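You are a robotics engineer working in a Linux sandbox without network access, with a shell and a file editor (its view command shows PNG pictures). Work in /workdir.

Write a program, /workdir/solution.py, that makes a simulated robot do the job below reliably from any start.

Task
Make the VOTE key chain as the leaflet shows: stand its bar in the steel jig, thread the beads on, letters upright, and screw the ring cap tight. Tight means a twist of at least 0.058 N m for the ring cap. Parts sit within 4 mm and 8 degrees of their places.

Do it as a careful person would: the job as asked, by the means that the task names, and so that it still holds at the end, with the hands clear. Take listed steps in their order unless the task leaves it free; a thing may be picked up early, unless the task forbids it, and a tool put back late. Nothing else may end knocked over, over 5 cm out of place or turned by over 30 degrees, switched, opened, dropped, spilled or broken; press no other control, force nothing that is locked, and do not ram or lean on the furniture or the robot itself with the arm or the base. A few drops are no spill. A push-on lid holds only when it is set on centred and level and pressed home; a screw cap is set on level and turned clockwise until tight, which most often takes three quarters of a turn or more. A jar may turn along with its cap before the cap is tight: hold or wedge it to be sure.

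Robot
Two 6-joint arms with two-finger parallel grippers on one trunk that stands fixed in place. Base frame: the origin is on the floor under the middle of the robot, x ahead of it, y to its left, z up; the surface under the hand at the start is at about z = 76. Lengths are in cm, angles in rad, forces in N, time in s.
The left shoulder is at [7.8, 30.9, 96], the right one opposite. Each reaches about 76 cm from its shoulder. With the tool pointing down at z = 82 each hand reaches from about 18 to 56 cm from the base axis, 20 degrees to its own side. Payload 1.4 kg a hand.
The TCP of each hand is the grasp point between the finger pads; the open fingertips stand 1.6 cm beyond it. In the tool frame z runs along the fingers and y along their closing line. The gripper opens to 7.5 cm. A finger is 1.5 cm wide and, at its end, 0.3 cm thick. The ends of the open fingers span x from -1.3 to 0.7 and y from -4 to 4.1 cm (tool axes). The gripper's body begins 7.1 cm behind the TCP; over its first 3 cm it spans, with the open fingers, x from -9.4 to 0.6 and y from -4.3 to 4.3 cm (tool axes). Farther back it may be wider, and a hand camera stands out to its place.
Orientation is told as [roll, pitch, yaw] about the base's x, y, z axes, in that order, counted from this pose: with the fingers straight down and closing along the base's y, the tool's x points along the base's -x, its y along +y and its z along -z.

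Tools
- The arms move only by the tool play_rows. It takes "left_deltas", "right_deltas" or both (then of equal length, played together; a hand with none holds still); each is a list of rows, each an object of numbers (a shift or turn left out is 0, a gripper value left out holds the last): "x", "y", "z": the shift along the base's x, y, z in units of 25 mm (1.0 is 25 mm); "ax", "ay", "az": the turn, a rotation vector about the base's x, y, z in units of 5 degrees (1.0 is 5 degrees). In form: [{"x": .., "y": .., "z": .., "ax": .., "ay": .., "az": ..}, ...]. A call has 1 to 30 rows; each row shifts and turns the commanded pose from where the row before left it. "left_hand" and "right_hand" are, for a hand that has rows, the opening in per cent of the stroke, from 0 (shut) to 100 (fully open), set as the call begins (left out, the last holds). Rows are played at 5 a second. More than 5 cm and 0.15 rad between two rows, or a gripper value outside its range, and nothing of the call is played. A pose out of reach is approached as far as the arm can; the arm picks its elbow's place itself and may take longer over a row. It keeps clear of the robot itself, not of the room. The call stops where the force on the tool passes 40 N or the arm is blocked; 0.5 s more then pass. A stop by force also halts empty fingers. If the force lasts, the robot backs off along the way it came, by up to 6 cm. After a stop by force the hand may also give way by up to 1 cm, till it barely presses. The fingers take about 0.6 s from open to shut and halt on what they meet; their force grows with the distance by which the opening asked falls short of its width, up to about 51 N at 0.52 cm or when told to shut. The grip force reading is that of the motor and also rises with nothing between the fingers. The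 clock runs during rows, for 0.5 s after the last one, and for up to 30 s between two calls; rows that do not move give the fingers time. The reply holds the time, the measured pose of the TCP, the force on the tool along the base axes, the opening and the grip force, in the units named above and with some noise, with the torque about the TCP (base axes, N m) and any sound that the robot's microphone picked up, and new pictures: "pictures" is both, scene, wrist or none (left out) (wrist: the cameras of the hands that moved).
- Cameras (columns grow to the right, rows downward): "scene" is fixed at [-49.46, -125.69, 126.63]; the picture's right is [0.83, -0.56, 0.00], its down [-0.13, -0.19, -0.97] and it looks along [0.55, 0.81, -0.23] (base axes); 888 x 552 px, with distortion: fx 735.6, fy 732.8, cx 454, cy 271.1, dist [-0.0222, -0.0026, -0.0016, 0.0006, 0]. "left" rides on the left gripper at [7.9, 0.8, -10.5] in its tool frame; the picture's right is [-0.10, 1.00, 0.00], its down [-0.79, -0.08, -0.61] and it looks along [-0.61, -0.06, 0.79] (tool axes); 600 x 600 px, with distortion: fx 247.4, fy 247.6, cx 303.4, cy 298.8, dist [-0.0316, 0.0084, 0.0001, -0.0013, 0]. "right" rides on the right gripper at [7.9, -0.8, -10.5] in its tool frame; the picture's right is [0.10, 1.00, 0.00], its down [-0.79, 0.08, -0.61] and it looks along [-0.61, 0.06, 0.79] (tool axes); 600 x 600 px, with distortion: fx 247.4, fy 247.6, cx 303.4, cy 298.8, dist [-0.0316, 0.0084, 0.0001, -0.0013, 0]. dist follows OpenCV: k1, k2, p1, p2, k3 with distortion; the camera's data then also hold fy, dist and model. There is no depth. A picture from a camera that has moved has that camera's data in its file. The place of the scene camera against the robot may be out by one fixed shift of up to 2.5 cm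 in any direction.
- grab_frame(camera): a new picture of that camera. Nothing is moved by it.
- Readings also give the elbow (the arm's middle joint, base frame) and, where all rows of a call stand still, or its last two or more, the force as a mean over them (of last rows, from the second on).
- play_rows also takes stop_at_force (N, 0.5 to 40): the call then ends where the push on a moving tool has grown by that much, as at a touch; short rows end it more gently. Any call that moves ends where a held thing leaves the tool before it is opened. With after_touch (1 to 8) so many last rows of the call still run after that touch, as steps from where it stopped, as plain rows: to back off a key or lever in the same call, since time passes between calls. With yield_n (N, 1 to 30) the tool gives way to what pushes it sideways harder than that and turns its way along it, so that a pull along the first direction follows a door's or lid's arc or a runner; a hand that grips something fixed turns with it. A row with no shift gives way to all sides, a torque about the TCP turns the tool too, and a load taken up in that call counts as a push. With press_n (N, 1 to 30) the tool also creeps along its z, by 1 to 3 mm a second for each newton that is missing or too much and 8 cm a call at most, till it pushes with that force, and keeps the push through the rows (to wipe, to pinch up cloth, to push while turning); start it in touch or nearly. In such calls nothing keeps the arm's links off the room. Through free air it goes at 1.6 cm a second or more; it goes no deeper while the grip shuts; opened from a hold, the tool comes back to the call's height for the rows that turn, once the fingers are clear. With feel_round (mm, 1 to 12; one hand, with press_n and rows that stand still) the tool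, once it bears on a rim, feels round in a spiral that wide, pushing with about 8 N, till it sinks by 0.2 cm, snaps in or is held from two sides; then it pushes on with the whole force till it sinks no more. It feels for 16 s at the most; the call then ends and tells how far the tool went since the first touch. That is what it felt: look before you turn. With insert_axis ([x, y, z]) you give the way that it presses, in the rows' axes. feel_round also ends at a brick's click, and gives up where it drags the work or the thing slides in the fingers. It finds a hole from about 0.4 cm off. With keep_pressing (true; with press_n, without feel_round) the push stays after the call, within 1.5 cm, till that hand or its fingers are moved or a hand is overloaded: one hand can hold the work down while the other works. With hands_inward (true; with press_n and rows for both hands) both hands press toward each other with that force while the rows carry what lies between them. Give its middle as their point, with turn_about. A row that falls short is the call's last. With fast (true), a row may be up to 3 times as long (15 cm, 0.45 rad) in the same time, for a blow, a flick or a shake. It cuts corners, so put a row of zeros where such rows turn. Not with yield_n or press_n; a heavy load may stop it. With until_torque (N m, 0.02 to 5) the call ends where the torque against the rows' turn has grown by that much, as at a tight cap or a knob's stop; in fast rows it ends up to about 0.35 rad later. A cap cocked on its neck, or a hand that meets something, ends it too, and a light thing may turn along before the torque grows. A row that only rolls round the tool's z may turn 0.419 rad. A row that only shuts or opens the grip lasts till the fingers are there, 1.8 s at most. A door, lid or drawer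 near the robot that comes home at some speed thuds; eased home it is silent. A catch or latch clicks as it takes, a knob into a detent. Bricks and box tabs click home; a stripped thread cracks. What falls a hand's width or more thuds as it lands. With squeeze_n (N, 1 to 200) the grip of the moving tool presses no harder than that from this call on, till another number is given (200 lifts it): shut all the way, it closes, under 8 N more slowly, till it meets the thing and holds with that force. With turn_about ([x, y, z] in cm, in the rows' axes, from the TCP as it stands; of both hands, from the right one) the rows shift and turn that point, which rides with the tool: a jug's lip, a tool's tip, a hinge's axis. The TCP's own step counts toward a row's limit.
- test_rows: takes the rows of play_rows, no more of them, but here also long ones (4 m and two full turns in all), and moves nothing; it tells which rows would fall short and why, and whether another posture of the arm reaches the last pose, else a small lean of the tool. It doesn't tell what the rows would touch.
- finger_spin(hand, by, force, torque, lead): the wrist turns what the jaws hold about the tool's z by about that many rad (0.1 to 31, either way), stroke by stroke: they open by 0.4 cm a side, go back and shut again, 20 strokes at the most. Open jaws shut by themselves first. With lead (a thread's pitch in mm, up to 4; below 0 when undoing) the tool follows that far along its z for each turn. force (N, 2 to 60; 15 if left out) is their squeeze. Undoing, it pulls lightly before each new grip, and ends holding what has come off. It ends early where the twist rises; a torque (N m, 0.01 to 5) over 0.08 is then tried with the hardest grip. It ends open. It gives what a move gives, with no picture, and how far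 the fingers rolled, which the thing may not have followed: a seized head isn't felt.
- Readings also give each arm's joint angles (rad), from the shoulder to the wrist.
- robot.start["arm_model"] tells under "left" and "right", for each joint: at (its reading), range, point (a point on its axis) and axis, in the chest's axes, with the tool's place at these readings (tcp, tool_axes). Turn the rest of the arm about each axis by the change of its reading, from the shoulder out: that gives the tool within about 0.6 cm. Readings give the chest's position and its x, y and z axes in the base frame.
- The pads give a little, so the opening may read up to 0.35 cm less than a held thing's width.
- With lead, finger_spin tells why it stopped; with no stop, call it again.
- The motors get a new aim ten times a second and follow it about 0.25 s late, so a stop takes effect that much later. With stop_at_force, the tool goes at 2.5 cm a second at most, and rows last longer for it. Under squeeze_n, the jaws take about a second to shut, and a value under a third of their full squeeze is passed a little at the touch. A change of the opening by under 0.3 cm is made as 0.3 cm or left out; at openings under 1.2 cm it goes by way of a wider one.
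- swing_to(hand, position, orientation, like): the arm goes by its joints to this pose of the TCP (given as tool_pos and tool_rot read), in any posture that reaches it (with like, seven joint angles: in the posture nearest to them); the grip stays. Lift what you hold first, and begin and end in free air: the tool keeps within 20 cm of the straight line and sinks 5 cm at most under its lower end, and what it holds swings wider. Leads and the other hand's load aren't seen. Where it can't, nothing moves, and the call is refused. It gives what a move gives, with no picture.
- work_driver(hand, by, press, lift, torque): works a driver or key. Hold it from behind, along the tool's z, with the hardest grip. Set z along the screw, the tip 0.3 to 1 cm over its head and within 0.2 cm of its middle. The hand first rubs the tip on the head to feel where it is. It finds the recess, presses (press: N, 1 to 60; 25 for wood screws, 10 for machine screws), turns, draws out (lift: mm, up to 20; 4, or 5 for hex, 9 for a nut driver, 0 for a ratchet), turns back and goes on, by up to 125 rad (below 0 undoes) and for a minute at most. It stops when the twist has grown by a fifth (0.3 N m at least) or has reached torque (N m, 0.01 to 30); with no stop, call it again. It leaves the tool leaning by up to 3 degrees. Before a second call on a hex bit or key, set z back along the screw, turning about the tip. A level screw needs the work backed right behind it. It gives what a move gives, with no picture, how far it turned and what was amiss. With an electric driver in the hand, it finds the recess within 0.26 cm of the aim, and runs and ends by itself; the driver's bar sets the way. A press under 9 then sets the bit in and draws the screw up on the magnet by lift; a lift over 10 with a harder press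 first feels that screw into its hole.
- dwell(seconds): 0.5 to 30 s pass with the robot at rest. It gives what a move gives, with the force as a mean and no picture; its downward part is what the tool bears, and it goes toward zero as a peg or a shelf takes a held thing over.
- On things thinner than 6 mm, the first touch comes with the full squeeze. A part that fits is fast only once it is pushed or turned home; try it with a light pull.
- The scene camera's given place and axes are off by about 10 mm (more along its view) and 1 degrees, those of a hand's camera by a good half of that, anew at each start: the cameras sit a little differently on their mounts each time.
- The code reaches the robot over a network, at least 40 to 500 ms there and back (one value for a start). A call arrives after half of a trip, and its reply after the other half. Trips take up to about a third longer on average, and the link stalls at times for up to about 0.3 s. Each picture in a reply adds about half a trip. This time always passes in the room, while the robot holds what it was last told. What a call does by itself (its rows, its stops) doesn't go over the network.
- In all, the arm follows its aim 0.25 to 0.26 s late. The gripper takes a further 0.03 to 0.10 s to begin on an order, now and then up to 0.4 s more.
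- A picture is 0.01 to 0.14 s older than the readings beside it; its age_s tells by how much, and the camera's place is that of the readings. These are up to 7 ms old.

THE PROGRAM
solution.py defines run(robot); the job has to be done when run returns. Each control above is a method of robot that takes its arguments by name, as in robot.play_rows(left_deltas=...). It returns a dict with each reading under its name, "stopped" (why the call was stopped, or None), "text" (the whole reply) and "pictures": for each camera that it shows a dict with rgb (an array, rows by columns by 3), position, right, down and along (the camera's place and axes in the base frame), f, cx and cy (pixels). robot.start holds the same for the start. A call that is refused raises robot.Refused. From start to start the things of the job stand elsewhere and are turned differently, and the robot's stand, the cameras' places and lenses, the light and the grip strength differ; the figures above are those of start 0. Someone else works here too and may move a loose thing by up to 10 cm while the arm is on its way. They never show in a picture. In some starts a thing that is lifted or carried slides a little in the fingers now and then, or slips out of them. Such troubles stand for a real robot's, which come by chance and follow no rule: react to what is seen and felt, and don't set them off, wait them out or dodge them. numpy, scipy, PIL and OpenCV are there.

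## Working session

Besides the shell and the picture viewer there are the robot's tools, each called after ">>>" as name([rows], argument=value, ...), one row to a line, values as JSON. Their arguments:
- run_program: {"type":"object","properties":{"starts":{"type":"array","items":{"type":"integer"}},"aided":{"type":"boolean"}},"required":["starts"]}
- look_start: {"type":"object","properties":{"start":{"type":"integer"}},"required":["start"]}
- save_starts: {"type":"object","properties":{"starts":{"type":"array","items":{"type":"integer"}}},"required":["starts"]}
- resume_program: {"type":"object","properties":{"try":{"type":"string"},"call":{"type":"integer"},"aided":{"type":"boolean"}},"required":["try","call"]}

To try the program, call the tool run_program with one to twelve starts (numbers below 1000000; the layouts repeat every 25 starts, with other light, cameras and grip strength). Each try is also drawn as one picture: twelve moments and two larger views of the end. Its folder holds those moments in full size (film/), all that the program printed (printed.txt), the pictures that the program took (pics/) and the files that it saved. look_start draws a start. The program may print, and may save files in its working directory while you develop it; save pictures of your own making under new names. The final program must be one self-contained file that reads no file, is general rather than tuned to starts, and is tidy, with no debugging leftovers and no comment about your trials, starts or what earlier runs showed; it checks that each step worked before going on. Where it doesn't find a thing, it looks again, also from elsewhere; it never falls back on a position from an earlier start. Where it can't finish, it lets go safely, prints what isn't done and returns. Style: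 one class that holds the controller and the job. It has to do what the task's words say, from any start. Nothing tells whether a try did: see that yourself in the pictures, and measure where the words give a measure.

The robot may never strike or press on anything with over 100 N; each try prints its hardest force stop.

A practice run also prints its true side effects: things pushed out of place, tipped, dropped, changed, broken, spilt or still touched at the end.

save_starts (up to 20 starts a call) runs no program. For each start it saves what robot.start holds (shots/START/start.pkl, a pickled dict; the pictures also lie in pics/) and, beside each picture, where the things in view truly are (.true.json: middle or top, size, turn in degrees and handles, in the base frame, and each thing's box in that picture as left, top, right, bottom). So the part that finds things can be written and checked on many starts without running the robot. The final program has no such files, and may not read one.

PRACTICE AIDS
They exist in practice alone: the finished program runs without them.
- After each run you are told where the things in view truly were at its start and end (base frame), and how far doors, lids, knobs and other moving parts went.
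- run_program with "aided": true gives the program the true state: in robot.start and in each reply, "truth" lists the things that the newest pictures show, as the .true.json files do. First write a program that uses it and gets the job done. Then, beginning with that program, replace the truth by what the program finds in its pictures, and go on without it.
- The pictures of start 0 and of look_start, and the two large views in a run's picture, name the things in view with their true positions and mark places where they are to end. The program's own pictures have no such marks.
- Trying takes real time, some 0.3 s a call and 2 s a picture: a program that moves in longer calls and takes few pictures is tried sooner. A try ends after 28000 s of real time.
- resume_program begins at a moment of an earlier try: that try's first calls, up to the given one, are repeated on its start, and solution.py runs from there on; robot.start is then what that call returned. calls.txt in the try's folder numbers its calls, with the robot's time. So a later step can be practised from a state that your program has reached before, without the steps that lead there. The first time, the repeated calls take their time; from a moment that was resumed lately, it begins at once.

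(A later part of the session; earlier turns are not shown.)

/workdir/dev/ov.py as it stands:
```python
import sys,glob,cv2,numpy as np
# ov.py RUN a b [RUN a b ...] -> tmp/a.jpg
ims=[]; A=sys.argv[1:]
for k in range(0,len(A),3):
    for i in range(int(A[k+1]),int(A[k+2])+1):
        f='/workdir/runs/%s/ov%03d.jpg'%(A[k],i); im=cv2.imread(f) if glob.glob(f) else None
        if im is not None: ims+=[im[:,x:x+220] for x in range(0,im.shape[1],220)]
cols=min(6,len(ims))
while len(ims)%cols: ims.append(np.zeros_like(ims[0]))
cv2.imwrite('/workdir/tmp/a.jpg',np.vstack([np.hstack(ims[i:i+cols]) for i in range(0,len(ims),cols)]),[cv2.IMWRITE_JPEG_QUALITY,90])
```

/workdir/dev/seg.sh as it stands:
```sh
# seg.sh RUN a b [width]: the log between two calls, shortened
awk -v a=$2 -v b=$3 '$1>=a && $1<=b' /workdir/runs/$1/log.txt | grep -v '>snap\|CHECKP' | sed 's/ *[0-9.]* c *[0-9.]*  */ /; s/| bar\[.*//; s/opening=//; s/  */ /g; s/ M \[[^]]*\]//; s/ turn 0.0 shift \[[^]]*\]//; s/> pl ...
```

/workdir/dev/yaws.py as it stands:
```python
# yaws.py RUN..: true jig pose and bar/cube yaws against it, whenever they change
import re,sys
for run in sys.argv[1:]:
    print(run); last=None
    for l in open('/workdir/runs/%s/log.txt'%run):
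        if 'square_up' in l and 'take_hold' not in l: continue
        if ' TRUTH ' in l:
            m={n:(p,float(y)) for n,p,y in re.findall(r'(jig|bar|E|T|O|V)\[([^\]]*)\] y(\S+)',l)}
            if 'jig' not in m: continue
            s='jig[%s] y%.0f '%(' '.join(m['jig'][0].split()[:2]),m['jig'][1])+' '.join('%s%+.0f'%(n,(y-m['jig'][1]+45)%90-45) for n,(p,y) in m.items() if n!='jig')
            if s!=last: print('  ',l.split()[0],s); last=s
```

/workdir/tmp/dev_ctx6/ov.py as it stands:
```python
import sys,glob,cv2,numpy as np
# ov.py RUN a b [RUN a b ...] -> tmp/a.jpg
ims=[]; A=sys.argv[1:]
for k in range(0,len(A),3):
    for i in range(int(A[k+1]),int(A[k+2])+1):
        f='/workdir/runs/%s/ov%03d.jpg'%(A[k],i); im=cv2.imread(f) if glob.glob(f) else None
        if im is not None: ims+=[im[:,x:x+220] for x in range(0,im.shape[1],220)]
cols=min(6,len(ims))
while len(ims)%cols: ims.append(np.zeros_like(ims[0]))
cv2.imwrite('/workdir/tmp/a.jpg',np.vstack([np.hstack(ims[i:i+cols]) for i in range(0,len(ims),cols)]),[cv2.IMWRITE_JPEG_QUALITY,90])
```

```bash
cd /workdir; cat dev/p7.py; cat dev/wrap.py; cat solution.py
```

```text
    # ------------------------------------------------------------ working at the jig

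    def post_observer(self, hand, target, working):
        """Stands the other hand where it sees target slantwise from beyond this one's fingers, clear of these poses."""
        def dislike(sight):
            return 2.5 * abs(abs(wrap(heading(sight) - own)) - rad(128)) + 0.8 * abs(dip(sight) - rad(20))

        own = heading(target - (working[0] @ self.eye(hand))[:3, 3])
        balls = [thinned(*self.balls(hand, T, 3.0)) for T in working]
        T = self.viewpoint(OTHER[hand], target, 15.0, dislike, tuple(map(np.concatenate, zip(*balls))))[1]
        way = None if T is None else self.route(OTHER[hand], T, self.width(OTHER[hand]))
        if way is None:
            self.park(OTHER[hand])
        else:
            self.move({OTHER[hand]: self.joint_path(OTHER[hand], way)})
        return way is not None

    def mark_shift(self, view, hand, mark, within):
        """The shift that makes a view show a mark in its place, past the load of this hand, or None."""
        return misplacement(masked(view, apply(self.held_pose(hand), corners_of(self.load[hand].name))), mark, within)

    def sight_load(self, hand, mark, watched):
        """Finds out where the held part truly is against a mark: by the hand's own camera, then by the other."""
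        own, load = self.see_load(hand), self.load[hand]
        if (shift := self.mark_shift(own, hand, mark, 0.6)) is None:
            raise RuntimeError("the jig is no longer where it was")
        self.bias[hand] = self.bias[hand] + shift
        if watched and (shift := self.mark_shift(side := self.snap(OTHER[hand]), hand, mark, 0.9)) is not None:
            self.bias[OTHER[hand]] = self.bias[OTHER[hand]] + shift
            tool, held = self.tool(hand), self.held_pose(hand)
            _, down, away = sight_axes(own, apply(held, load.grasp.point))
            swing = {"bar": 0.15, "round": 0.0}.get(kind_of(load.name), 0.35) * tool[:3, 1]
            shifts = np.array([0.7 * away, 0.15 * down])
            T, score = track(model_of(load.name), self.located(side), held, shifts, swing, load.grasp.point, 0.04)
            if score > 0.31:
                load.T = inv(tool) @ T

    def pushes_aside(self, hand, mark, watched):
        """Whether the held bead has pushed the bar aside, as a round one does that misses it."""
        for eye in [hand] + [OTHER[hand]] * watched:
            shift = self.mark_shift(view := self.snap(eye), hand, mark, 1.2)
            if shift is not None and abs(shift @ sight_axes(view, apply(mark.T, mark.point))[0]) > 0.32:
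                return True
        return False

    def feed(self, hand, mouth, end, mark, push, least, within):
        """Lines the held part up over mouth, its pose where it meets its mate, and gets it in by least or more."""
        name, over = self.load[hand].name, shifted(mouth, APPROACH * UP)
        self.travel(hand, self.carrying(hand, over))
        sight = apply(mark.T, mark.point) - (self.carrying(hand, mouth) @ self.eye(hand))[:3, 3]
        gap = np.clip(0.45 + 0.9 * np.tan(dip(sight)), 0.7, 0.7 if name == "bar" else 1.3)
        working = [self.carrying(hand, T) for T in (mouth, over, end)]
        watched = self.post_observer(hand, apply(mark.T, mark.point) + UP, working)
        # The hand's own camera can't tell near from far, so later tries aim a little short and a little beyond.
        for beyond in (0.0, 0.0, -2.2, 2.2):
            aside = beyond * within * unit(sight * [1, 1, 0])
            standing = shifted(mouth, aside + gap * UP)
            self.slide(hand, self.carrying(hand, over), self.carrying(hand, standing), step=0.4)
            for _ in range(4):
                self.sight_load(hand, mark, watched)
                off = between(self.held_pose(hand), standing)
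                if norm(off[3:5]) < within and abs(off[5]) < 0.35 and norm(off[:3]) < rad(2):
                    break
                self.lower(hand, self.carrying(hand, standing))
            self.lower(hand, self.carrying(hand, shifted(mouth, aside - push * UP)), push + gap - 0.1, 0.2)
            sunk = self.held_pose(hand)[2, 3] < mouth[2, 3] - least
            if sunk and not (kind_of(name) == "round" and self.pushes_aside(hand, mark, watched)):
                self.placed, self.load[hand].seated = len(self.mounted) + 1, True
                return watched
        self.slide(hand, self.carrying(hand, over))
        raise RuntimeError("the %s won't go into place" % name)

    def seat(self, name, T):
        """The pose of a part in its place on the jig, turned about the bar as it is at T."""
        R = rz(heading(T[:3, 0])) @ CUBE_SIDES[int(T[2, 2] < 0)]
        if name == "bar":
            jig = self.parts["jig"]
            R = rz(-wrap(heading(T[:3, 0]) - heading(jig[:3, 0]), np.pi / 2)) @ R
            return pose(R, apply(jig, -SOCKET_DEPTH * UP))
        depth = min(PITCH * self.turned / (2 * np.pi), THREAD) * (name == "cap")
        return pose(R, apply(self.parts["bar"], (seat_height(name) - depth) * UP))

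    def leave(self, hand, watched):
        """Lets the held part go into its seat and checks that it is there."""
        name = self.load[hand].name
        self.let_go(hand, self.seat(name, self.held_pose(hand)))
        if not self.check_seated(name, [self.snap(eye) for eye in [hand] + [OTHER[hand]] * watched]):
            raise RuntimeError("the %s is not to be seen in its place" % name)

    def check_seated(self, name, views, least=0.25):
        """Counts a part as mounted if these views, or else new ones, show it in its seat, and notes its turn there."""
        seat = self.seat(name, self.parts.get(name, self.parts["jig"]))
        model = functools.partial(bar_model, SOCKET_DEPTH) if name == "bar" else model_of(name)
        turns = {"cube": np.arange(-30, 46, 15), "cap": np.arange(-75, 91, 15)}.get(kind_of(name), [0])
        for look in range(2):
            if look or len(views) < 2:
                views = self.inspect(seat[:3, 3] + 2.0 * UP * (name == "bar"), 3, reach=14.0, slope=rad(30), apart=1.0)
            if len(views) > 1:
                options = best_of(model, views, seat[:3, 3], [seat[:3, :3] @ rz(rad(turn)) for turn in turns],
                                  grid_of(0.15, 0.15), 0.12, 2, reach=14.0 if name == "bar" else 5.0)
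                T, score = best_fit(model, views, options, sway=(0.01, 0.01, 0.12, 0.12, 0.12, 0.15), trust=0.03)
                if score > least and norm(T[:3, 3] - seat[:3, 3]) < 0.5:
                    self.parts[name] = self.seat(name, T)
                    self.placed = ORDER.index(name) + 1
                    self.mounted = ORDER[:self.placed]
                    return True
        return False

    def bar_tip(self):
        """The bar's tip as a mark to line parts up with."""
        bar, near = self.parts["bar"], [name for name in self.mounted[1:] if seat_height(name) > BAR_LENGTH - 5.0]
        beads = [(model_of(name), inv(bar) @ self.parts[name]) for name in near]
        covered = max([BAR_LENGTH - 5.0] + [seat_height(name) + half_height(name) for name in near])
        return Record(model=functools.partial(stack_model, beads, covered), T=bar, point=BAR_LENGTH * UP)

    # ------------------------------------------------------------ the steps of the job

    def stand_bar(self):
        jig = self.parts["jig"]
        goals = [(jig @ pose(rz(yaw), -SOCKET_DEPTH * UP), 0.0) for yaw in YAWS[::6]]
        hand, end = self.fetch("bar", goals, jig[2, 3] + APPROACH)
        socket = Record(model=jig_model, T=jig, point=np.zeros(3))
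        watched = self.feed(hand, shifted(end, SOCKET_DEPTH * UP), end, socket, SOCKET_DEPTH, SOCKET_DEPTH - 0.5, 0.07)
        self.leave(hand, watched)

    def thread(self, name):
        """Leads a bead down the bar, letter upright and square with the jig, as far as the hand has room."""
        bar, lowest, mouth = self.parts["bar"], seat_height(name) + 0.25, BAR_LENGTH + half_height(name)
        sides = CUBE_SIDES[:1] if name in ("V", "T", "E") else CUBE_SIDES[:2]
        turns = [rz(yaw + AHEAD) @ side for side in sides for yaw in (YAWS[::6] if name in LETTERS else YAWS)]
        drops = [drop for drop in (0.0, 1.5, 3.0) if drop == 0 or lowest + drop < mouth - 4.0]
        goals = [(bar @ pose(R, (lowest + drop) * UP), drop * (1.0 if name in LETTERS else 0.6)) for R in turns for drop in drops]
        hand, end = self.fetch(name, goals, bar[2, 3] + mouth + APPROACH)
        watched = self.feed(hand, pose(end[:3, :3], apply(bar, mouth * UP)), end, self.bar_tip(), 1.1, 0.6, 0.14)
        self.play({hand: self.line_path(hand, [self.carrying(hand, end)], 0.4)}, stop_at_force=20.0)
        self.leave(hand, watched)

    def skew(self, name):
        return wrap(heading(self.parts[name][:3, 0]) - heading(self.parts["bar"][:3, 0]) - AHEAD, np.pi / 2)

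    def square_up(self, name):
        """Turns the topmost cube square with the jig, if a second look too shows that it has come down askew."""
        if abs(self.skew(name)) < rad(5) or not self.check_seated(name, []) or abs(self.skew(name)) < rad(5):
            return
        T, boxes = self.parts[name], self.obstacles([name])
        square = pose(rz(-self.skew(name)) @ T[:3, :3], T[:3, 3])
        holds = self.holds_at(name, T, holds_of(name, ["right"]), boxes, HOVER)
        for _, option in sorted(holds.values(), key=lambda hold: hold[0])[:4]:
            if (self.effort("right", square @ option.T, option.opening, boxes, HOVER) is not None
                    and self.try_travel("right", shifted(T @ option.T, HOVER * UP), option.opening)):
                self.take_hold(name, "right", option, HOVER)
                self.mounted, self.load["right"].seated = self.mounted[:-1], True
                self.slide("right", self.carrying("right", shifted(square, 0.1 * UP)))
                return self.leave("right", False)

    def set_cap(self):
        """Sets the cap on the bar's tip, where it rests by itself."""
        bar, self.turned = self.parts["bar"], 0.0
        goals = [(bar @ pose(rz(yaw), (BAR_LENGTH - 0.35) * UP), 0.0) for yaw in YAWS]
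        hand, end = self.fetch("cap", goals, bar[2, 3] + BAR_LENGTH + APPROACH, HANDS)
        mouth = pose(end[:3, :3], apply(bar, BAR_LENGTH * UP))
        self.leave(hand, self.feed(hand, mouth, end, self.bar_tip(), CAP_MOUTH + 0.15, 0.25, 0.09))

    def longest_stroke(self):
        """The grasp on the ring from which the right hand turns the cap best, and by how many degrees."""
        cap, boxes, found = self.parts["cap"], self.obstacles(["cap"]), []
        for option in grasps_for("cap"):
            if "ring" in option.key[0] and (cost := self.effort("right", cap @ option.T, option.opening, boxes, RING_HOVER)):
                def reaches(turn):
                    T = cap @ pose(rz(-rad(turn))) @ option.T
                    return (min(self.slack("right", T), self.slack("right", shifted(T, RING_HOVER * UP))) > 0.03
                            and self.room("right", T, option.opening, boxes) > 0.8)

                most = 180 if option.key[0] == "ring flat" else 90
                arc = max(itertools.takewhile(reaches, range(0, most + 1, 10)), default=0)
                found.append((arc - 5 * cost + 0.2 * most, arc, option))
        _, arc, option = max(found, key=lambda stroke: stroke[0] if stroke[1] >= 20 else -np.inf, default=(0, 0, None))
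        if arc < 20:
            raise RuntimeError("the cap can't be turned where the jig stands")
        return option, arc

    def twist(self, cap, start, end):
        """Turns the held cap clockwise from start to end degrees beyond that pose; tells where the torque stopped it."""
        stops = [self.carrying("right", cap @ pose(rz(-rad(turn)), -0.2 * UP)) for turn in np.arange(end, start + 3, -6)[::-1]]
        why = self.play({"right": self.line_path("right", stops, 0.5)}, until_torque=TWIST)
        if why and "torque" not in why:
            raise RuntimeError("a turn was cut short: %s" % why)
        return np.degrees(wrap(-heading((inv(cap) @ self.held_pose("right"))[:3, 0]) - np.pi / 2)) + 90 if why else None

    def screw_cap(self):
        """Screws the cap down stroke by stroke, until it twice refuses to turn on."""
        self.park("left")
        for _ in range(40):
            option, arc = self.longest_stroke()
            cap = self.parts["cap"]
            self.attempt = ("cap", ("right", option.key))
            self.take_hold("cap", "right", option, RING_HOVER, FIRM)
            self.load["right"].T, self.load["right"].seated = inv(option.T), True
            stop = self.twist(cap, 0, arc)
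            if stop is not None and stop < arc - 30:
                again = self.twist(cap, stop, arc)
                self.tight = again is not None and again < stop + 25
                stop = again
            turn = rad(arc if stop is None else stop)
            self.turned += turn
            self.let_go("right", self.seat("cap", cap @ pose(rz(-turn))))
            if self.tight:
                return
        raise RuntimeError("the cap doesn't get tight")

    # ------------------------------------------------------------ the whole job

    def work(self):
        self.survey()
        for hand, load in self.load.items():
            if load is not None and self.setbacks[load.name] % 2 == 0:
                self.set_aside(hand)
                self.find_again(load.name)
        for name in ORDER[len(self.mounted):]:
            if name == "bar":
                self.stand_bar()
            elif name == "cap":
                self.set_cap()
            else:
                self.thread(name)
            if name in LETTERS:
                self.square_up(name)
        self.screw_cap()

    def recover(self):
        """After a trouble, lets go of what is on the jig or lost, and gets both hands into free air."""
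        self.setbacks.update([self.attempt, self.attempt[0]])
        self.attempt, self.mounted = (None, None), self.mounted[:len(ORDER) - 1]
        for hand, load in self.load.items():
            if load is not None and load.seated:
                self.let_go(hand, self.seat(load.name, self.held_pose(hand)))
            elif load is not None and not self.holds(hand):
                self.load[hand] = None
                del self.parts[load.name]
        for hand in HANDS * (self.leaflet is not None):
            if self.room(hand, self.tool(hand), self.width(hand), self.obstacles()) < 1.5:
                self.withdraw(hand)

    def stand_clear(self):
        for hand in HANDS * (self.leaflet is not None):
            if self.load[hand] is not None:
                self.set_aside(hand)
            self.park(hand)

    def tried(self, step):
        """Whether a step ran to its end."""
        try:
            step()
        except (RuntimeError, self.robot.Refused) as trouble:
            print("Trouble: %s." % trouble)
            return False
        return True

    def run(self):
        for _ in range(8):
            if self.tried(self.work):
                break
            self.tried(self.recover)
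        self.tried(self.stand_clear)
        left = ["put on the " + name for name in ORDER[len(self.mounted):]] + ["tighten the cap"] * (not self.tight)
        print("Not done: %s." % ", ".join(left) if left else "The key chain is made and its cap is tight.")


def run(robot):
    KeyChainJob(robot).run()
import os; os.environ['OMP_NUM_THREADS']='1'; os.environ['OPENBLAS_NUM_THREADS']='1'
import sys,time,pickle,traceback,glob; sys.path.insert(0,'/workdir/dev')
import main as M
from main import *
cv2.setNumThreads(1)
np.set_printoptions(suppress=True,precision=2,linewidth=200)
K6=np.array([57.3]*3+[1]*3)
NAMES={'V':'blue v bead','O':'silver o bead','T':'red t bead','E':'gold e bead','round':'round bead','cap':'ring cap','jig':'beading jig','bar':'key chain bar'}
S=Record(calls=0,depth=0,t=0,truth=[],all={},ov=0,draw=False,f=None,snaps=0,ck=False,job=None)
def log(*a):
    if S.f is None: S.f=open('log.txt','a')
    print('%4d %6.1f c%5.1f'%(S.calls,S.t,time.process_time()),'  '*S.depth,*a,file=S.f,flush=True)
def draw(v,model,T,half,n=200,c=None,T0=None):
    c=T[:3,3] if c is None else c
    d=unit(c-v.T[:3,3]); r=unit(np.cross(d,UP)); dn=np.cross(d,r); g=np.linspace(-half,half,n)
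    im=cv2.remap(v.rgb,project(v,c+g[None,:,None]*r+g[:,None,None]*dn).astype(np.float32),None,cv2.INTER_CUBIC)
    for TT,col in ((T0,(255,0,255)),(T,(0,255,0))):
      if model and TT is not None:
        rows=model(apply(inv(TT),v.T[:3,3])); L=(apply(TT,rows[:,:3])-v.T[:3,3])@np.array([r,dn,d]).T
        uv=(L[:,:2]/L[:,2:]*norm(c-v.T[:3,3])+half)/(2*half)*(n-1)
        for p in uv[::2 if col[0] else 1]:
            if abs(p).max()<3000: cv2.circle(im,tuple(np.int32(p*16)),10,col,-1,cv2.LINE_AA,4)
    return im
def mname(m): return getattr(m,'__name__',None) or m.func.__name__+str(m.args)
_fit=M.fit
def fit_logged(model,views,T,*a,**k):
    R,s=_fit(model,views,T,*a,**k)
    if S.draw and sys._getframe(1).f_code.co_name not in('<listcomp>','<genexpr>','search','best_fit','find_jig'):
        p=model(apply(inv(R),views[0].T[:3,3]))[:,:3]; mid=(p.min(0)+p.max(0))/2; half=norm(p-mid,axis=1).max()+0.7
        S.ov+=1; ims=[draw(v,model,R,half,220,apply(R,mid),T) for v in views[:3]]
        im=np.ascontiguousarray(np.hstack(ims)); cv2.putText(im,'%d %.2f'%(S.ov,s),(3,14),0,0.5,(255,120,0),1,cv2.LINE_AA)
        cv2.imwrite('ov%03d.jpg'%S.ov,im[:,:,::-1],[cv2.IMWRITE_JPEG_QUALITY,92])
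        log('fit ov%d'%S.ov,mname(model),''.join(v.hand[0] for v in views),'s=%.2f'%s,'turn',between(T,R)[:3]*57.3,'shift',apply(R,mid)-apply(T,mid))
    return R,s
M.fit=fit_logged
_track=M.track
def track_logged(model,view,T,shifts,*a,**k):
    R,s=_track(model,view,T,shifts,*a,**k)
    if S.draw:
        mid,half=extent(model,view,R); S.ov+=1
        im=np.ascontiguousarray(draw(view,model,R,half+0.7,220,apply(R,mid),T)); cv2.putText(im,'%d %.2f'%(S.ov,s),(3,14),0,0.5,(255,120,0),1,cv2.LINE_AA)
        cv2.imwrite('ov%03d.jpg'%S.ov,im[:,:,::-1],[cv2.IMWRITE_JPEG_QUALITY,92])
        d=apply(R,mid)-apply(T,mid)
        log('fit ov%d'%S.ov,mname(model)[:22],view.hand[0],'s=%.2f'%s,'turn %.1f'%(norm(between(T,R)[:3])*57.3),'shift',d*10,'rda',sight_axes(view,apply(T,mid))@d*10)
    return R,s
M.track=track_logged
class Proxy:
    def __init__(s,robot): s.r=robot; s.start=robot.start; s.Refused=robot.Refused; s.note(robot.start)
    def note(s,r):
        S.t=r.get('time_s',S.t)
        if r.get('truth'):
            S.truth=[t for t in r['truth'] if 'centre' in t]
            for t in S.truth: S.all[t['name'],tuple(np.round(np.array(t['centre'][:2])/2))]=t
    def __getattr__(s,n):
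        f=getattr(s.r,n)
        def g(**k):
            r=f(**k); S.calls+=1; s.note(r)
            if n!='grab_frame':
                h='left' if 'left_deltas' in k and 'right_deltas' not in k else k.get('hand','right')
                if S.draw or r.get('stopped'): log('>',n[:4],h[0],len(k.get(h+'_deltas',[])),{a:(round(b,2) if isinstance(b,float) else b) for a,b in k.items() if 'deltas' not in a} or '','p',np.array(r[h+'_tool_pos']),'tr',np.round((S.job.command[h][:3,3]-r[h+'_tool_pos'])*10).astype(int) if S.job else '','F',np.array(r[h+'_wrist_force']),'M',np.array(r[h+'_ft_torque']),'w',r[h+'_width'],r[h+'_finger_force'],r.get('stopped') or '',[l for l in r['text'].split('\n') if 'sound' in l or 'hear' in l] or '')
            elif S.draw: log('>snap',k['camera'])
            return r
        return g
def tr(name):
    return [t for t in S.truth if t['name']==NAMES[name.split()[-1]]]
def trs(*names): return ' | '.join('%s %s y%s t%s'%(n,np.array(t['centre']),t.get('yaw'),t.get('tilt')) for n in names for t in tr(n))
def brief(x):
    if isinstance(x,np.ndarray):
        if x.shape==(4,4): return '[%s z%s]'%(x[:3,3],x[:3,2])
        return str(x) if x.size<7 else 'arr'
    if isinstance(x,(list,tuple)): return '(%s)'%','.join(map(brief,x)) if len(x)<4 else 'list%d'%len(x)
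    if isinstance(x,Record): return '{%s}'%' '.join('%s=%s'%(k,brief(v)) for k,v in vars(x).items() if k in('hand','key','grasp','to','final','opening','name','cost'))
    if isinstance(x,set): return "set"
    if isinstance(x,float): return '%.2f'%x
    return mname(x) if callable(x) else str(x)
QUIET={'located','seat','skew','mark_shift','outlook','whim','snap','eye','joints','tool_at','tool','joints_to_read','slack','width','play','joint_path','line_path','obstacles','is_held','room','other_balls','effort','holds_at','held_pose','carrying','snap','slide','tiles','travel','route','viewpoint','anchored','settle','grip','spots','try_travel','move','shift_views','backward','lower','inspect','balls','holds','bar_tip','tried','run','work'}
def wrapm(n,f):
    def g(self,*a,**k):
        log(n,*map(brief,a)); S.depth+=1
        if n=='survey': S.draw=False
        try: r=f(self,*a,**k)
        except Exception as e:
            if S.depth==1: log('!!',repr(e),'@','>'.join(x.name for x in traceback.extract_tb(e.__traceback__) if x.name!='g')); S.draw=True
            raise
        finally: S.depth-=1
        if r is not None and r is not True: log(' =',n,brief(r))
        if n in('see_load','confirm','sight_load') and S.truth:
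            nm=self.load[a[0]].name if n!='confirm' else a[0]
            log('   truth',belief(self,nm,self.held_pose(a[0]) if n!='confirm' else self.parts[nm]),'|',belief(self,'bar',self.parts['bar']) if self.mounted else '')
        if n=='survey':
            r0=compare(self); S.draw=True
        if n in('survey','thread','stand_bar','set_cap') and S.ck: save(self,n+str(len(self.mounted))+'_%d'%S.calls)
        if n in('thread','stand_bar','set_cap','screw_cap','square_up') and S.truth: log('   TRUTH',' | '.join(belief(self,m,self.parts[m]) for m in ['jig']+self.mounted))
        return r
    return g
for n,f in list(vars(KeyChainJob).items()):
    if callable(f) and not n.startswith('_') and n not in QUIET: setattr(KeyChainJob,n,wrapm(n,f))
def gauge(j):
    tb=[t for k,t in S.all.items() if k[0]=='bead board']
    if not tb: return None
    tb=tb[0]; dy=wrap(heading(j.board[:3,0])-rad(tb['yaw']),np.pi)
    return pose(rz(dy),j.board[:3,3]*[1,1,0])@pose(p=-np.array(tb['centre'])*[1,1,0])
def mid(n,T): return apply(T,{'bar':(0,0,6.4),'cap':(0,0,2.15),'jig':(0,0,-1.1)}.get(n,(0,0,0)))
def belief(j,n,T):
    if getattr(j,'G',None) is None or not tr(n): return ''
    t=min(tr(n),key=lambda t:norm(mid(n,T)-apply(j.G,t['centre'])))
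    return '%s%s y%s t%s err%s dyaw%.0f tilt%.0f'%(n,np.array(t['centre']),t.get('yaw'),t.get('tilt'),np.round((mid(n,T)-apply(j.G,t['centre']))*10,1),np.degrees(wrap(heading(T[:3,0])-heading(j.G[:3,0])-rad(t.get('yaw') or 0),np.pi/2)),np.degrees(np.arccos(min(1,T[2,2]))))
_snap=KeyChainJob.snap
def snap(self,hand):
    v=_snap(self,hand)
    if S.draw:
        d=dict(vars(v)); d['rgb']=cv2.imencode('.png',v.rgb,[cv2.IMWRITE_PNG_COMPRESSION,1])[1]; d['clear']=cv2.imencode('.png',v.clear)[1]
        pickle.dump(dict(view=d,truth=S.truth,G=getattr(self,'G',None),parts=self.parts,load=self.load,tools={h:self.tool(h) for h in HANDS},widths={h:self.width(h) for h in HANDS},mounted=self.mounted),open('v%04d.pkl'%S.calls,'wb'))
    return v
KeyChainJob.snap=snap
def save(j,tag):
    d={k:v for k,v in vars(j).items() if k not in('robot','views','pairs','high')}
    d['reply']={k:v for k,v in d['reply'].items() if k!='pictures'}
    pickle.dump((d,S.calls,S.ov),open('ck_%s.pkl'%tag,'wb')); log('CHECKPOINT',tag,'call',S.calls)
def defaults(d):
    d.setdefault('mounted',[]); d.setdefault('lead',{h:np.zeros(3) for h in HANDS}); d.setdefault('calibrated',True)
    return dict(dict(bias={h:np.zeros(3) for h in HANDS},placed=len(d['mounted']),turned=0.0,tight=False,attempt=(None,None),setbacks=collections.Counter(),random=np.random.default_rng(0)),**d)
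def restore(robot,path):
    j=KeyChainJob.__new__(KeyChainJob); d,S.calls,ov=pickle.load(open(path,'rb')); vars(j).update(defaults(d)); j.views=[]; j.pairs=[]; j.high=[]
    j.robot=Proxy(robot); S.job=j; S.ck=S.draw=True
    if 'right_tool_pos' in robot.start: j.reply=robot.start
    return j
def fresh(robot):
    S.ck=True
    S.job=KeyChainJob(Proxy(robot)); return S.job
def compare(j):
    tb=[t for k,t in S.all.items() if k[0]=='bead board']
    if not tb: return
    tb=tb[0]; dy=wrap(heading(j.board[:3,0])-rad(tb['yaw']),np.pi)
    G=pose(rz(dy),j.board[:3,3]*[1,1,0])@pose(p=-np.array(tb['centre'])*[1,1,0]); out=[]
    A,B=[],[]
    for n,T in j.parts.items():
        t=min((t['centre'] for k,t in S.all.items() if k[0]==NAMES[n.split()[-1]]),key=lambda c:norm(mid(n,T)-apply(G,c)),default=None)
        if t is not None and n!='cap' and norm(mid(n,T)-apply(G,t))<0.8: A+=[t]*(1+2*(n=='jig')); B+=[mid(n,T)]*(1+2*(n=='jig'))
    if len(A)>4:
        A,B=np.array(A)*[1,1,0],np.array(B)*[1,1,0]; a,b=A-A.mean(0),B-B.mean(0)
        R=rz(np.arctan2(np.cross(a,b)[:,2].sum(),(a*b).sum())); G=pose(R,B.mean(0)-R@A.mean(0))
    for n,T in j.parts.items():
        c=apply(T,{'bar':(0,0,6.4),'cap':(0,0,2.15),'jig':(0,0,-1.1)}.get(n,(0,0,0)))
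        e=min((c-apply(G,t['centre']) for k,t in S.all.items() if k[0]==NAMES[n.split()[-1]]),key=norm,default=np.full(3,9.))
        out.append('%s %s'%(n,np.round(e*10).astype(int)))
    j.G=G; log('ERR mm',' '.join(out)); return ' '.join(out)
def guarded(f):
    def run(robot):
        try: f(robot)
        except Exception: log(traceback.format_exc()); print(traceback.format_exc()[-400:])
        print('calls',S.calls,'t %.0f cpu %.0f'%(S.t,time.process_time()))
    return run
import sys; sys.path.insert(0,'/workdir/dev')
from wrap import *
@guarded
def run(robot):
    j=fresh(robot)
    for _ in range(4):
        if j.tried(j.work): break
        j.tried(j.recover)
    j.tried(j.stand_clear); print('mounted',len(j.mounted),'tight',j.tight)
```

```bash
cd /workdir; python3 dev/yaws.py 029_start21 029_start8 029_start3 029_start6 2>&1 | cut -c1-200 | head -70; cat dev/fake.py | head -70; cat dev/fakeall.sh; cat dev/replay.py; cat dev/ed.py
```

```text
029_start21
   92 jig[52.5 -25.] y-90 bar+1
   151 jig[52.5 -25.] y-90 bar+0
   178 jig[52.5 -25.] y-90 bar+0 E+4
   207 jig[52.5 -25.] y-90 bar+0 E+5 T+5
   235 jig[52.5 -25.] y-90 bar+0 E+5 T+5 O+9
   301 jig[52.5 -25.] y-90 bar+0 E+5 T+5 O+9 V+4
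029_start8
   101 jig[45.4 -7.4] y2 bar+0
   284 jig[45.4 -7.4] y2 bar+0 E+5
   332 jig[45.4 -7.4] y2 bar+0 E+5 T+2
   411 jig[45.4 -7.4] y2 bar+0 E+5 T+2 O+2
   603 jig[45.4 -7.4] y2 bar+0 E+5 T+2 O-3 V+2
029_start3
   90 jig[45.4 -5.5] y37 bar+0
   147 jig[45.4 -5.5] y37 bar+0 E+3
   187 jig[45.4 -5.5] y37 bar+0 E+3 T+7
   235 jig[45.4 -5.5] y37 bar+0 E+3 T+7 O+4
   260 jig[45.4 -5.5] y37 bar+0 E+3 T+7 O+4 V+3
   924 jig[45.4 -5.5] y37 bar-2 E+1 T+5 O+1 V+1
029_start6
   92 jig[38.9 -29.1] y-101 bar+0
   174 jig[38.9 -29.1] y-101 bar+0 E+2
   208 jig[38.9 -29.1] y-101 bar+0 E+2 T+2
   237 jig[38.9 -29.1] y-101 bar+0 E+2 T+2 O+2
   266 jig[38.9 -29.1] y-101 bar+0 E+2 T+2 O+2 V+2
   553 jig[38.9 -29.1] y-101 bar-1 E+2 T+1 O+2 V+1
# kinematic dry run of the whole job (no pictures): fake.py LAYOUT.. [-v] [-m SEED moves the jig]
from offplan import *
import wrap as W, copy
V='-v' in sys.argv
class Fake:
    class Refused(Exception): pass
    def __init__(s,j): s.j=j; s.T={h:reading_pose(j.reply,h) for h in HANDS}; s.w={h:j.width(h) for h in HANDS}; s.calls=s.rows=0; s.minslack=9; s.turn=0; s.gap=9
    def play_rows(s,**k):
        s.calls+=1; stopped=None; j=s.j
        n=max(len(k.get(h+'_deltas',[])) for h in HANDS); s.rows+=n
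        for h in HANDS:
            for r in k.get(h+'_deltas',[]):
                st=np.array([r[a] for a in('ax','ay','az','x','y','z')])*np.repeat([rad(5),2.5],3)
                assert norm(st[:3])<=0.15 and norm(st[3:])<=5,('row',st)
                if 'until_torque' in k:
                    if s.turn>=rad(1400): stopped='torque'; break
                    s.turn-=st[2]
                s.T[h]=nudged(s.T[h],st); q=joints_for(s.T[h],h)
                sl=-1 if q is None else min((q-JOINT_LOW).min(),(JOINT_HIGH-q).min()); s.minslack=min(s.minslack,sl); s.gap=min(s.gap,body_gap(q,h) if q is not None else 9)
            if h+'_hand' in k:
                s.w[h]=k[h+'_hand']*STROKE/100
                if s.w[h]==0: s.w[h]=s.next_width-0.05
        r={'stopped':stopped,'text':''}
        for h in HANDS:
            r[h+'_tool_pos']=s.T[h][:3,3]; r[h+'_tool_rot']=Rotation.from_matrix(s.T[h][:3,:3]@DOWN).as_euler('xyz'); r[h+'_width']=s.w[h]
        return r
J=KeyChainJob; OUT=[]
J.snap=lambda s,h:Record(T=s.tool(h)@s.eye(h),hand=h)
J.confirm=lambda s,n,h,w=0:True
J.sight_load=lambda s,h,m,w:None
def see_load(s,h): s.parts[s.load[h].name]=s.held_pose(h)
J.see_load=see_load
def find_again(s,n):
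    if len(s.inspect(s.parts[n][:3,3],3))<3: OUT.append('fewviews')
J.find_again=find_again
J.pushes_aside=lambda *a:False
def check_seated(s,n,v): s.mounted=ORDER[:ORDER.index(n)+1]; return True
J.check_seated=check_seated
_th=J.take_hold
def th(s,n,h,o,*a):
    s.robot.next_width=o.width
    if o.key[0][:4]!='ring' or n not in s.mounted: OUT.append('%s:%s%s%s'%(n.replace(' round','R'),h[0],'' if not V else ' %s %s'%(o.key[0],pit(s.parts[n]@o.T)),'' if not o.cost else '(c%.1f)'%o.cost))
    else: OUT.append('|' if o.key[0]=='ring flat' else '/')
    return _th(s,n,h,o,*a)
J.take_hold=th
_po=J.post_observer
def po(s,h,t,w):
    r=_po(s,h,t,w); l=s.load[h]
    d=(w[2]@l.T)[2,3]-s.seat(l.name,w[2]@l.T)[2,3]
    OUT.append('[p%.0f%s%s%s]'%(np.degrees(np.arctan2(-w[2][2,0],-w[2][2,2])),' drop%.1f'%d if d>0.3 else '','' if r else ' NOOBS',' '+pit(w[2]) if V else '')); return r
J.post_observer=po
_wd=J.withdraw
def wd(s,h,length=4.0):
    a=s.tool(h); _wd(s,h,length); b=s.tool(h)
    g=min(s.room(h,shifted(a,(b-a)[:3,3]*f),s.width(h),s.obstacles()) for f in np.linspace(0,1,17))
    if g<-0.02: OUT.append('WD%.2f'%g)
J.withdraw=wd
def dry(j):
    del OUT[:]; j.robot=f=Fake(j); j.command=dict(f.T); j.survey=lambda:None; t=time.time()
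    try: j.work(); j.stand_clear(); res='ok'
    except RuntimeError as e:
        res='FAIL %s'%e
        if V: res+=" @"+">".join(f.name for f in traceback.extract_tb(e.__traceback__) if f.name not in("g","dry"))
    return '%s %s calls%d rows%d slack%.2f body%.1f %.0fs'%(res,' '.join(OUT).replace('| ','|').replace('/ ','/'),f.calls,f.rows,f.minslack,f.gap,time.time()-t)
if __name__=='__main__':
    for a in sys.argv[1:]:
        if a[0]=='-': continue
        j=load(int(a))
        if a=='21': j.parts['O']=pose(p=[55.7,3.0,77.65])
        print(a,dry(j),flush=True)
cd /workdir/dev; (../py fake.py $(seq 0 2 24) "$@" > ../tmp/f0.txt 2>&1 & ../py fake.py $(seq 1 2 23) "$@" > ../tmp/f1.txt 2>&1; wait); sort -n ../tmp/f0.txt ../tmp/f1.txt
# rebuilds a run's first survey from its pictures (cached in tmp/map_RUN.pkl) and loads its dumped views
from offplan import *
import json,wrap as W
def pic(run,name):
    f='/workdir/runs/%s/pics/%s'%(run,name); d=json.load(open(f+'.json')); d['rgb']=cv2.imread(f+'.png')[:,:,::-1].copy(); return d
def rebuild(run):
    c='/workdir/tmp/map_%s.pkl'%run
    if os.path.exists(c):
        j=KeyChainJob.__new__(KeyChainJob); vars(j).update(pickle.load(open(c,'rb'))); return j
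    ck=glob.glob('/workdir/runs/%s/ck_survey0_*.pkl'%run)[0]; j=load(ck); n=int(ck.split('_')[-1][:-4]); old=j.board; G=j.G
    views=[]
    for f in sorted(glob.glob('/workdir/runs/%s/pics/*.json'%run)):
        name=os.path.basename(f)[:-5]; k,h=name.split('_')[:2]
        if 0<int(k)<=n+1 and h in HANDS:
            p=pic(run,name); q=joints_for(camera_pose(p)@inv(j.mount[h]),h)
            views.append(Record(hand=h,rgb=p['rgb'],lens=j.lens[h],q=q,mount=j.mount[h],T=j.tool_at(h,q)@j.eye(h),clear=hand_mask(j.lens[h],j.eye(h),7.5,j.size)))
    j.high,j.views,j.pairs=views[:14],[],[]
    j.take_in(views,(4,3,2,1.5,1,0.7,0.5,0.5))
    D=old@inv(j.board); j.level=D@j.level; j.shift_views(D); j.board=old
    pickle.dump(vars(j),open(c,'wb')); return j
def dumps(run):
    for f in sorted(glob.glob('/workdir/runs/%s/v0*.pkl'%run)):
        d=pickle.load(open(f,'rb')); v=Record(**d['view']); v.rgb=cv2.imdecode(v.rgb,1); v.clear=cv2.imdecode(v.clear,0); d['view']=v; d['call']=int(f[-8:-4]); yield Record(**d)
def truth_of(d,name,T):
    ts=[t for t in d.truth if t['name']==NAMES[name.split()[-1]]]
    return min(ts,key=lambda t:norm(mid(name,T)-apply(d.G,t['centre'])),default=None)
def views_between(run,j,a,b,widths=(7.5,)):
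    views=[]; calls=[int(l.split()[0]) for l in open('/workdir/runs/%s/calls.txt'%run) if 'grab_frame' in l]
    fs=[f for f in sorted(glob.glob('/workdir/runs/%s/pics/*.json'%run),key=lambda f:int(os.path.basename(f).split('_')[0])) if not os.path.basename(f).startswith('000')]
    for k,f in zip(calls[-len(fs):],fs):
        name=os.path.basename(f)[:-5]; h=name.split('_')[1]
        if a<k<=b and h in HANDS:
            p=pic(run,name); q=joints_for(camera_pose(p)@inv(j.mount[h]),h); j.bias[h]=np.zeros(3)
            m=np.minimum.reduce([hand_mask(j.lens[h],j.eye(h),w,j.size) for w in widths])
            views.append(Record(hand=h,rgb=p['rgb'],lens=j.lens[h],q=q,mount=j.mount[h],T=j.tool_at(h,q)@j.eye(h),clear=m))
    return views
def last_ck(run,call):
    return max((f for f in glob.glob('/workdir/runs/%s/ck_*.pkl'%run) if int(f.split('_')[-1][:-4])<=call),key=lambda f:int(f.split('_')[-1][:-4]))
def sheet(views,model,T,half,c=None,out='/workdir/tmp/a.jpg',n=220):
    ims=[draw(v,model,T,half,n,c) for v in views]
    while len(ims)%6 and len(ims)>6: ims.append(ims[0]*0)
    cv2.imwrite(out,np.vstack([np.hstack(ims[i:i+6]) for i in range(0,len(ims),6)])[:,:,::-1])
def sub(f,a,b,cnt=1):
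    f='/workdir/dev/'+f; s=open(f).read(); assert a in s,(f,a); open(f,'w').write(s.replace(a,b,cnt))
def cut(f,a,b,new):
    f='/workdir/dev/'+f; s=open(f).read(); i=s.index(a); k=s.index(b,i) if b else len(s); open(f,'w').write(s[:i]+new+s[k:])
```

```bash
cd /workdir; bash dev/seg.sh 029_start21 207 236 | cut -c1-230 | grep -v '>snap' | tail -62; grep -h TRUTH runs/029_start*/log.txt | grep -o '[ETOV]\[[^|]*' | sed 's/.*\] y/y/' | awk '{print}' | sort | uniq -c | sort -k1nr | head -0; for r in 21 8 3 6; do grep TRUTH runs/029_start$r/log.txt | grep -o ' [ETOV]\[[^|]*' | sed -E 's/^ ([ETOV]).*(dyaw-?[0-9]+).*/\1\2/' | tr '\n' ' '; echo; done
```

```text
 211 confirm O right
 212 fit ov88 cube_model('O',) r s=0.52 rda [-0.32 -0.22 0. ]
 212 truth O[55.8 3. 77.6] y-30.0 t0 err[-0.7 0.4 0.2] dyaw-0 tilt180 
 213 r 6 p [55.43 2.84 79.33] tr [ 0 0 -2] F [1.5 1.2 3.7] w 2.94 0.2 
 213 confirm O right 0.25
 214 fit ov89 cube_model('O',) r s=0.51 rda [ 0.37 0.21 -0. ]
 214 truth O[55.8 3. 77.6] y-30.0 t0 err[-0.7 0.4 0.2] dyaw-0 tilt180 
 214 = close_in True
 215 r 1 {'squeeze_n': 5.0, 'right_hand': 0.0} p [55.45 2.95 79.36] tr [ 0 -1 -3] F [5.3 3.2 3.5] w 1.68 7.1 
 216 r 1 {'squeeze_n': 35.0, 'right_hand': 0.0} p [55.52 3.03 79.35] tr [ 0 -2 -2] F [-5.9 -4. -0.1] w 1.65 32.8 
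 217 r 7 p [55.66 3.07 82.28] tr [-1 -1 -1] F [-4.4 -2.6 -1. ] w 1.65 33.3 
 217 see_load right
 218 fit ov90 cube_model('O',) r s=0.53 rda [ 0.67 0.83 -0. ]
 218 = see_load {hand=right}
 218 truth O[55.9 3.2 80.5] y-31.0 t0 err[-0.7 -0.4 1.2] dyaw0 tilt180 
 218 = fetch (right,[[ 51.38 -26.93 85.1 ] z[ 0. -0. -1.]])
 218 feed right [[ 51.38 -26.93 90.45] z[ 0. -0. -1.]] [[ 51.38 -26.93 85.1 ] z[ 0. -0. -1.]] {} 1.10 0.60 0.14
 219 r 19 p [ 52.48 -26.04 93.19] tr [0 1 4] F [ 5.6 -0.9 0.6] w 1.65 32.6 
 219 post_observer right [ 51.38 -26.93 90.6 ] ([[ 51.46 -27.3 91.51] z[-0.02 0.5 -0.87]],[[ 51.46 -27.3 93.51] z[-0.02 0.5 -0.87]],[[ 51.46 -27.3 86.16] z[-0.02 0.5 -0.8
 220 l 28 p [ 44.47 -18.69 93.16] tr [ 2 -1 -1] F [ 0.1 -0.5 1.1] w 7.5 0.0 
 221 r 4 p [ 52.14 -26.06 92.22] tr [2 1 3] F [ 6.2 -0.5 0.9] w 1.65 32.4 
 221 sight_load right {} True
 221 see_load right
 222 fit ov91 cube_model('O',) r s=0.57 rda [-0.05 -0.16 0. ]
 222 = see_load {hand=right}
 222 truth O[ 52.3 -25.1 90.9] y4.0 t1 err[ 0. -1.8 2.4] dyaw-0 tilt179 
 222 fit ov92 stack_model([], 7.8000 r s=0.57 rda [-0.12 -0.99 0.13]
 223 fit ov93 stack_model([], 7.8000 l s=0.70 rda [ 2.64 0.56 -0.07]
 223 fit ov94 cube_model('O',) l s=0.58 turn 11.2 shift [ 0. 0.55 -1.56] rda [ 0.3 -1.61 -0.26]
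 223 truth O[ 52.3 -25.1 90.9] y4.0 t1 err[-0.2 -0.7 1.7] dyaw-0 tilt168 
 224 r 6 p [ 52.25 -26.31 92.41] tr [2 1 3] F [-3.6 1.7 -1.2] w 1.65 32.5 
 224 sight_load right {} True
 224 see_load right
 225 fit ov95 cube_model('O',) r s=0.43 rda [-0.05 0.16 -0. ]
 225 = see_load {hand=right}
 225 truth O[ 52.4 -25. 91.3] y4.0 t11 err[ 0. -0.8 0.4] dyaw-0 tilt179 
 225 fit ov96 stack_model([], 7.8000 r s=0.52 rda [ 0.38 1.23 -0.18]
 226 fit ov97 stack_model([], 7.8000 l s=0.60 rda [ 0. 1.11 -0.1 ]
 226 fit ov98 cube_model('O',) l s=0.58 turn 5.0 shift [-0.11 1.38 -0.4 ] rda [ 0.97 -0.52 -0.93]
 226 truth O[ 52.4 -25. 91.3] y4.0 t11 err[ 0.4 0.2 -1.2] dyaw-0 tilt176 
 227 r 6 p [ 52.43 -26.21 92.79] tr [0 0 1] F [ 3.1 -1.4 -0.2] w 1.65 32.8 
 227 sight_load right {} True
 227 see_load right
 228 fit ov99 cube_model('O',) r s=0.54 rda [ 0.21 0.67 -0. ]
 228 = see_load {hand=right}
 228 truth O[ 52.6 -25.2 91.6] y4.0 t6 err[-0.1 2.1 -0.2] dyaw0 tilt180 
 228 fit ov100 stack_model([], 7.8000 r s=0.53 rda [-0.38 0.87 -0.12]
 229 fit ov101 stack_model([], 7.8000 l s=0.60 rda [-0.18 0. 0. ]
 229 fit ov102 cube_model('O',) l s=0.50 rda [-1.13 0.71 1.13]
 229 truth O[ 52.6 -25.2 91.6] y4.0 t6 err[-0.2 0. -0.4] dyaw0 tilt180 
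 230 r 12 p [ 52.28 -26.04 90.67] tr [ 1 -1 1] F [3. 0.4 0.8] w 1.65 32.8 
 231 r 11 {'stop_at_force': 20.0} p [ 52.32 -26.12 86.59] tr [ 1 0 -1] F [-0.3 0.3 0.8] w 1.65 32.6 
 231 leave right True
 231 let_go right [[ 51.38 -26.93 84.85] z[ 0. 0. -1.]]
 232 r 1 {'right_hand': 34.67} p [ 52.26 -26.08 86.5 ] tr [2 0 0] F [-1.1 1.2 0.3] w 2.64 0.2 
 232 withdraw right
 233 r 9 p [ 52.49 -30.02 86.67] tr [ 1 -1 0] F [-5.9 2.5 -0.2] w 2.64 0.1 
 235 check_seated O ({hand=right},{hand=left})
 235 TRUTH jig[ 52.5 -25. 77.1] y-90.0 t0 err[-0. -1. 0.] dyaw1 tilt0 
 235 square_up O
 235 check_seated O ()
 236 r 10 p [ 51.07 -26.36 93.44] tr [1 1 0] F [ 1.2 -1.3 1. ] w 2.64 0.0 
Edyaw-2 Edyaw-2 Edyaw-3 Tdyaw-1 Edyaw-3 Tdyaw-1 Edyaw-3 Tdyaw-1 Odyaw0 Edyaw-3 Tdyaw-1 Odyaw-1 Edyaw-3 Tdyaw-1 Odyaw-1 Vdyaw-1 Edyaw-3 Tdyaw-1 Odyaw-1 Vdyaw-1 Edyaw-3 Tdyaw-1 Odyaw-1 Vdyaw-1 
Edyaw-2 Edyaw-2 Edyaw-2 Tdyaw-2 Edyaw-2 Tdyaw-2 Edyaw-2 Tdyaw-2 Odyaw5 Edyaw-2 Tdyaw-2 Odyaw5 Edyaw-2 Tdyaw-2 Odyaw10 Vdyaw2 Edyaw-2 Tdyaw-2 Odyaw10 Vdyaw2 Edyaw-2 Tdyaw-2 Odyaw10 Vdyaw2 
Edyaw2 Edyaw2 Edyaw2 Tdyaw-6 Edyaw2 Tdyaw-6 Edyaw2 Tdyaw-6 Odyaw-2 Edyaw2 Tdyaw-6 Odyaw-2 Edyaw2 Tdyaw-6 Odyaw-2 Vdyaw7 Edyaw2 Tdyaw-6 Odyaw-2 Vdyaw2 Edyaw3 Tdyaw-5 Odyaw-1 Vdyaw3 Edyaw2 Tdyaw-5 Odyaw-1 Vdyaw2 Edyaw4 Tdyaw-3 Odyaw2 Vdyaw4 
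Edyaw8 Edyaw-3 Edyaw-3 Tdyaw-4 Edyaw-3 Tdyaw-4 Edyaw-3 Tdyaw-4 Odyaw3 Edyaw-3 Tdyaw-4 Odyaw3 Edyaw-3 Tdyaw-4 Odyaw3 Vdyaw0 Edyaw-3 Tdyaw-4 Odyaw3 Vdyaw0 Edyaw-3 Tdyaw-4 Odyaw3 Vdyaw0 Edyaw-2 Tdyaw-3 Odyaw4 Vdyaw1 Edyaw-2 Tdyaw-2 Odyaw4 Vdyaw2 
```

```bash
cd /workdir; bash dev/seg.sh 029_start21 236 302 | cut -c1-200 | grep -v '>snap' | grep -v ' r [0-9]* p\| l [0-9]* p' | head -40; python3 dev/ov.py 029_start21 90 104
```

```text
 237 park left
 242 TRUTH jig[ 52.5 -25. 77.1] y-90.0 t0 err[-0. -1. 0.] dyaw1 tilt0 
 242 thread V
 242 fetch V list4 92.45
 242 plan V list4 92.45 set
 242 = plan {key=(left,(holes,1,4)) grasp={key=(holes,1,4) 2.90 cost=0.00} to=[[43. 0. 76.85] z[-0.71 0.71 0. ]] final=False}
 242 pick V left {key=(holes,1,4) 2.90 cost=0.00}
 242 take_hold V left {key=(holes,1,4) 2.90 cost=0.00} 4.50
 243 l 17 {'left_hand': 38.67} p [54.92 10.72 82.27] tr [ 1 2 -2] F [-3.7 1.5 0.7] w 2.91 0.1 
 243 close_in V left [[54.92 9.02 77.91] z[ 0.49 -0.1 -0.87]]
 243 confirm V left 0.70
 244 fit ov103 cube_model('V',) l s=0.72 rda [ 1.03 -0.44 -0. ]
 244 truth V[55.3 10.8 76.8] y-108.0 t90 err[-0.3 0.7 0.7] dyaw9 tilt90 
 245 confirm V left
 246 fit ov104 cube_model('V',) l s=0.68 rda [ 0.52 -0.1 -0. ]
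 246 truth V[55.3 10.8 76.8] y-108.0 t90 err[-0.3 0.7 0.7] dyaw9 tilt90 
 247 confirm V left 0.25
 248 fit ov105 cube_model('V',) l s=0.41 rda [ 0.21 -0. -0. ]
 248 truth V[55.3 10.8 76.8] y-108.0 t90 err[-0.3 0.7 0.7] dyaw9 tilt90 
 248 = close_in True
 249 l 1 {'squeeze_n': 5.0, 'left_hand': 0.0} p [55.06 11.25 77.43] tr [ 0 0 -1] F [-1.4 0. 1.1] w 1.71 4.5 
 250 l 1 {'squeeze_n': 35.0, 'left_hand': 0.0} p [55.13 11.17 77.46] tr [-1 0 -1] F [ 0.5 -0.5 1.2] w 1.68 33.7 
 251 see_load left
 252 fit ov106 cube_model('V',) l s=0.28 rda [-0.47 0.35 0. ]
 252 = see_load {hand=left}
 252 truth V[55.4 11.1 79.4] y-35.0 t90 err[-1. 0.1 0.9] dyaw25 tilt90 
 252 put_down left [[43. 0. 76.85] z[-0.71 0.71 0. ]]
 254 see_load left
 255 fit ov107 cube_model('V',) l s=0.42 rda [0.26 0.83 0. ]
 255 = see_load {hand=left}
 255 truth V[43.4 1.6 78.6] y85.0 t90 err[-1.5 -0.6 0.6] dyaw-38 tilt90 
 256 let_go left [[43. 0. 76.85] z[-0.71 0.71 0. ]]
 257 l 1 {'left_hand': 34.67} p [43.3 1.44 78.01] tr [ 0 1 -4] F [0.8 1.1 1. ] w 2.58 0.2 
 257 withdraw left
 258 find_again V
 264 identify (V) ({hand=left},{hand=left},{hand=left}) ([43. 0. 76.85]) 0.33
 264 = identify ()
 264 plan V list4 92.45 set
 264 = plan {key=(right,(letters,33)) grasp={key=(letters,33) 2.90 cost=0.00} to=[[ 51.38 -26.93 86.8 ] z[-0. 0. 1.]] final=True}
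 264 pick V right {key=(letters,33) 2.90 cost=0.00}
```

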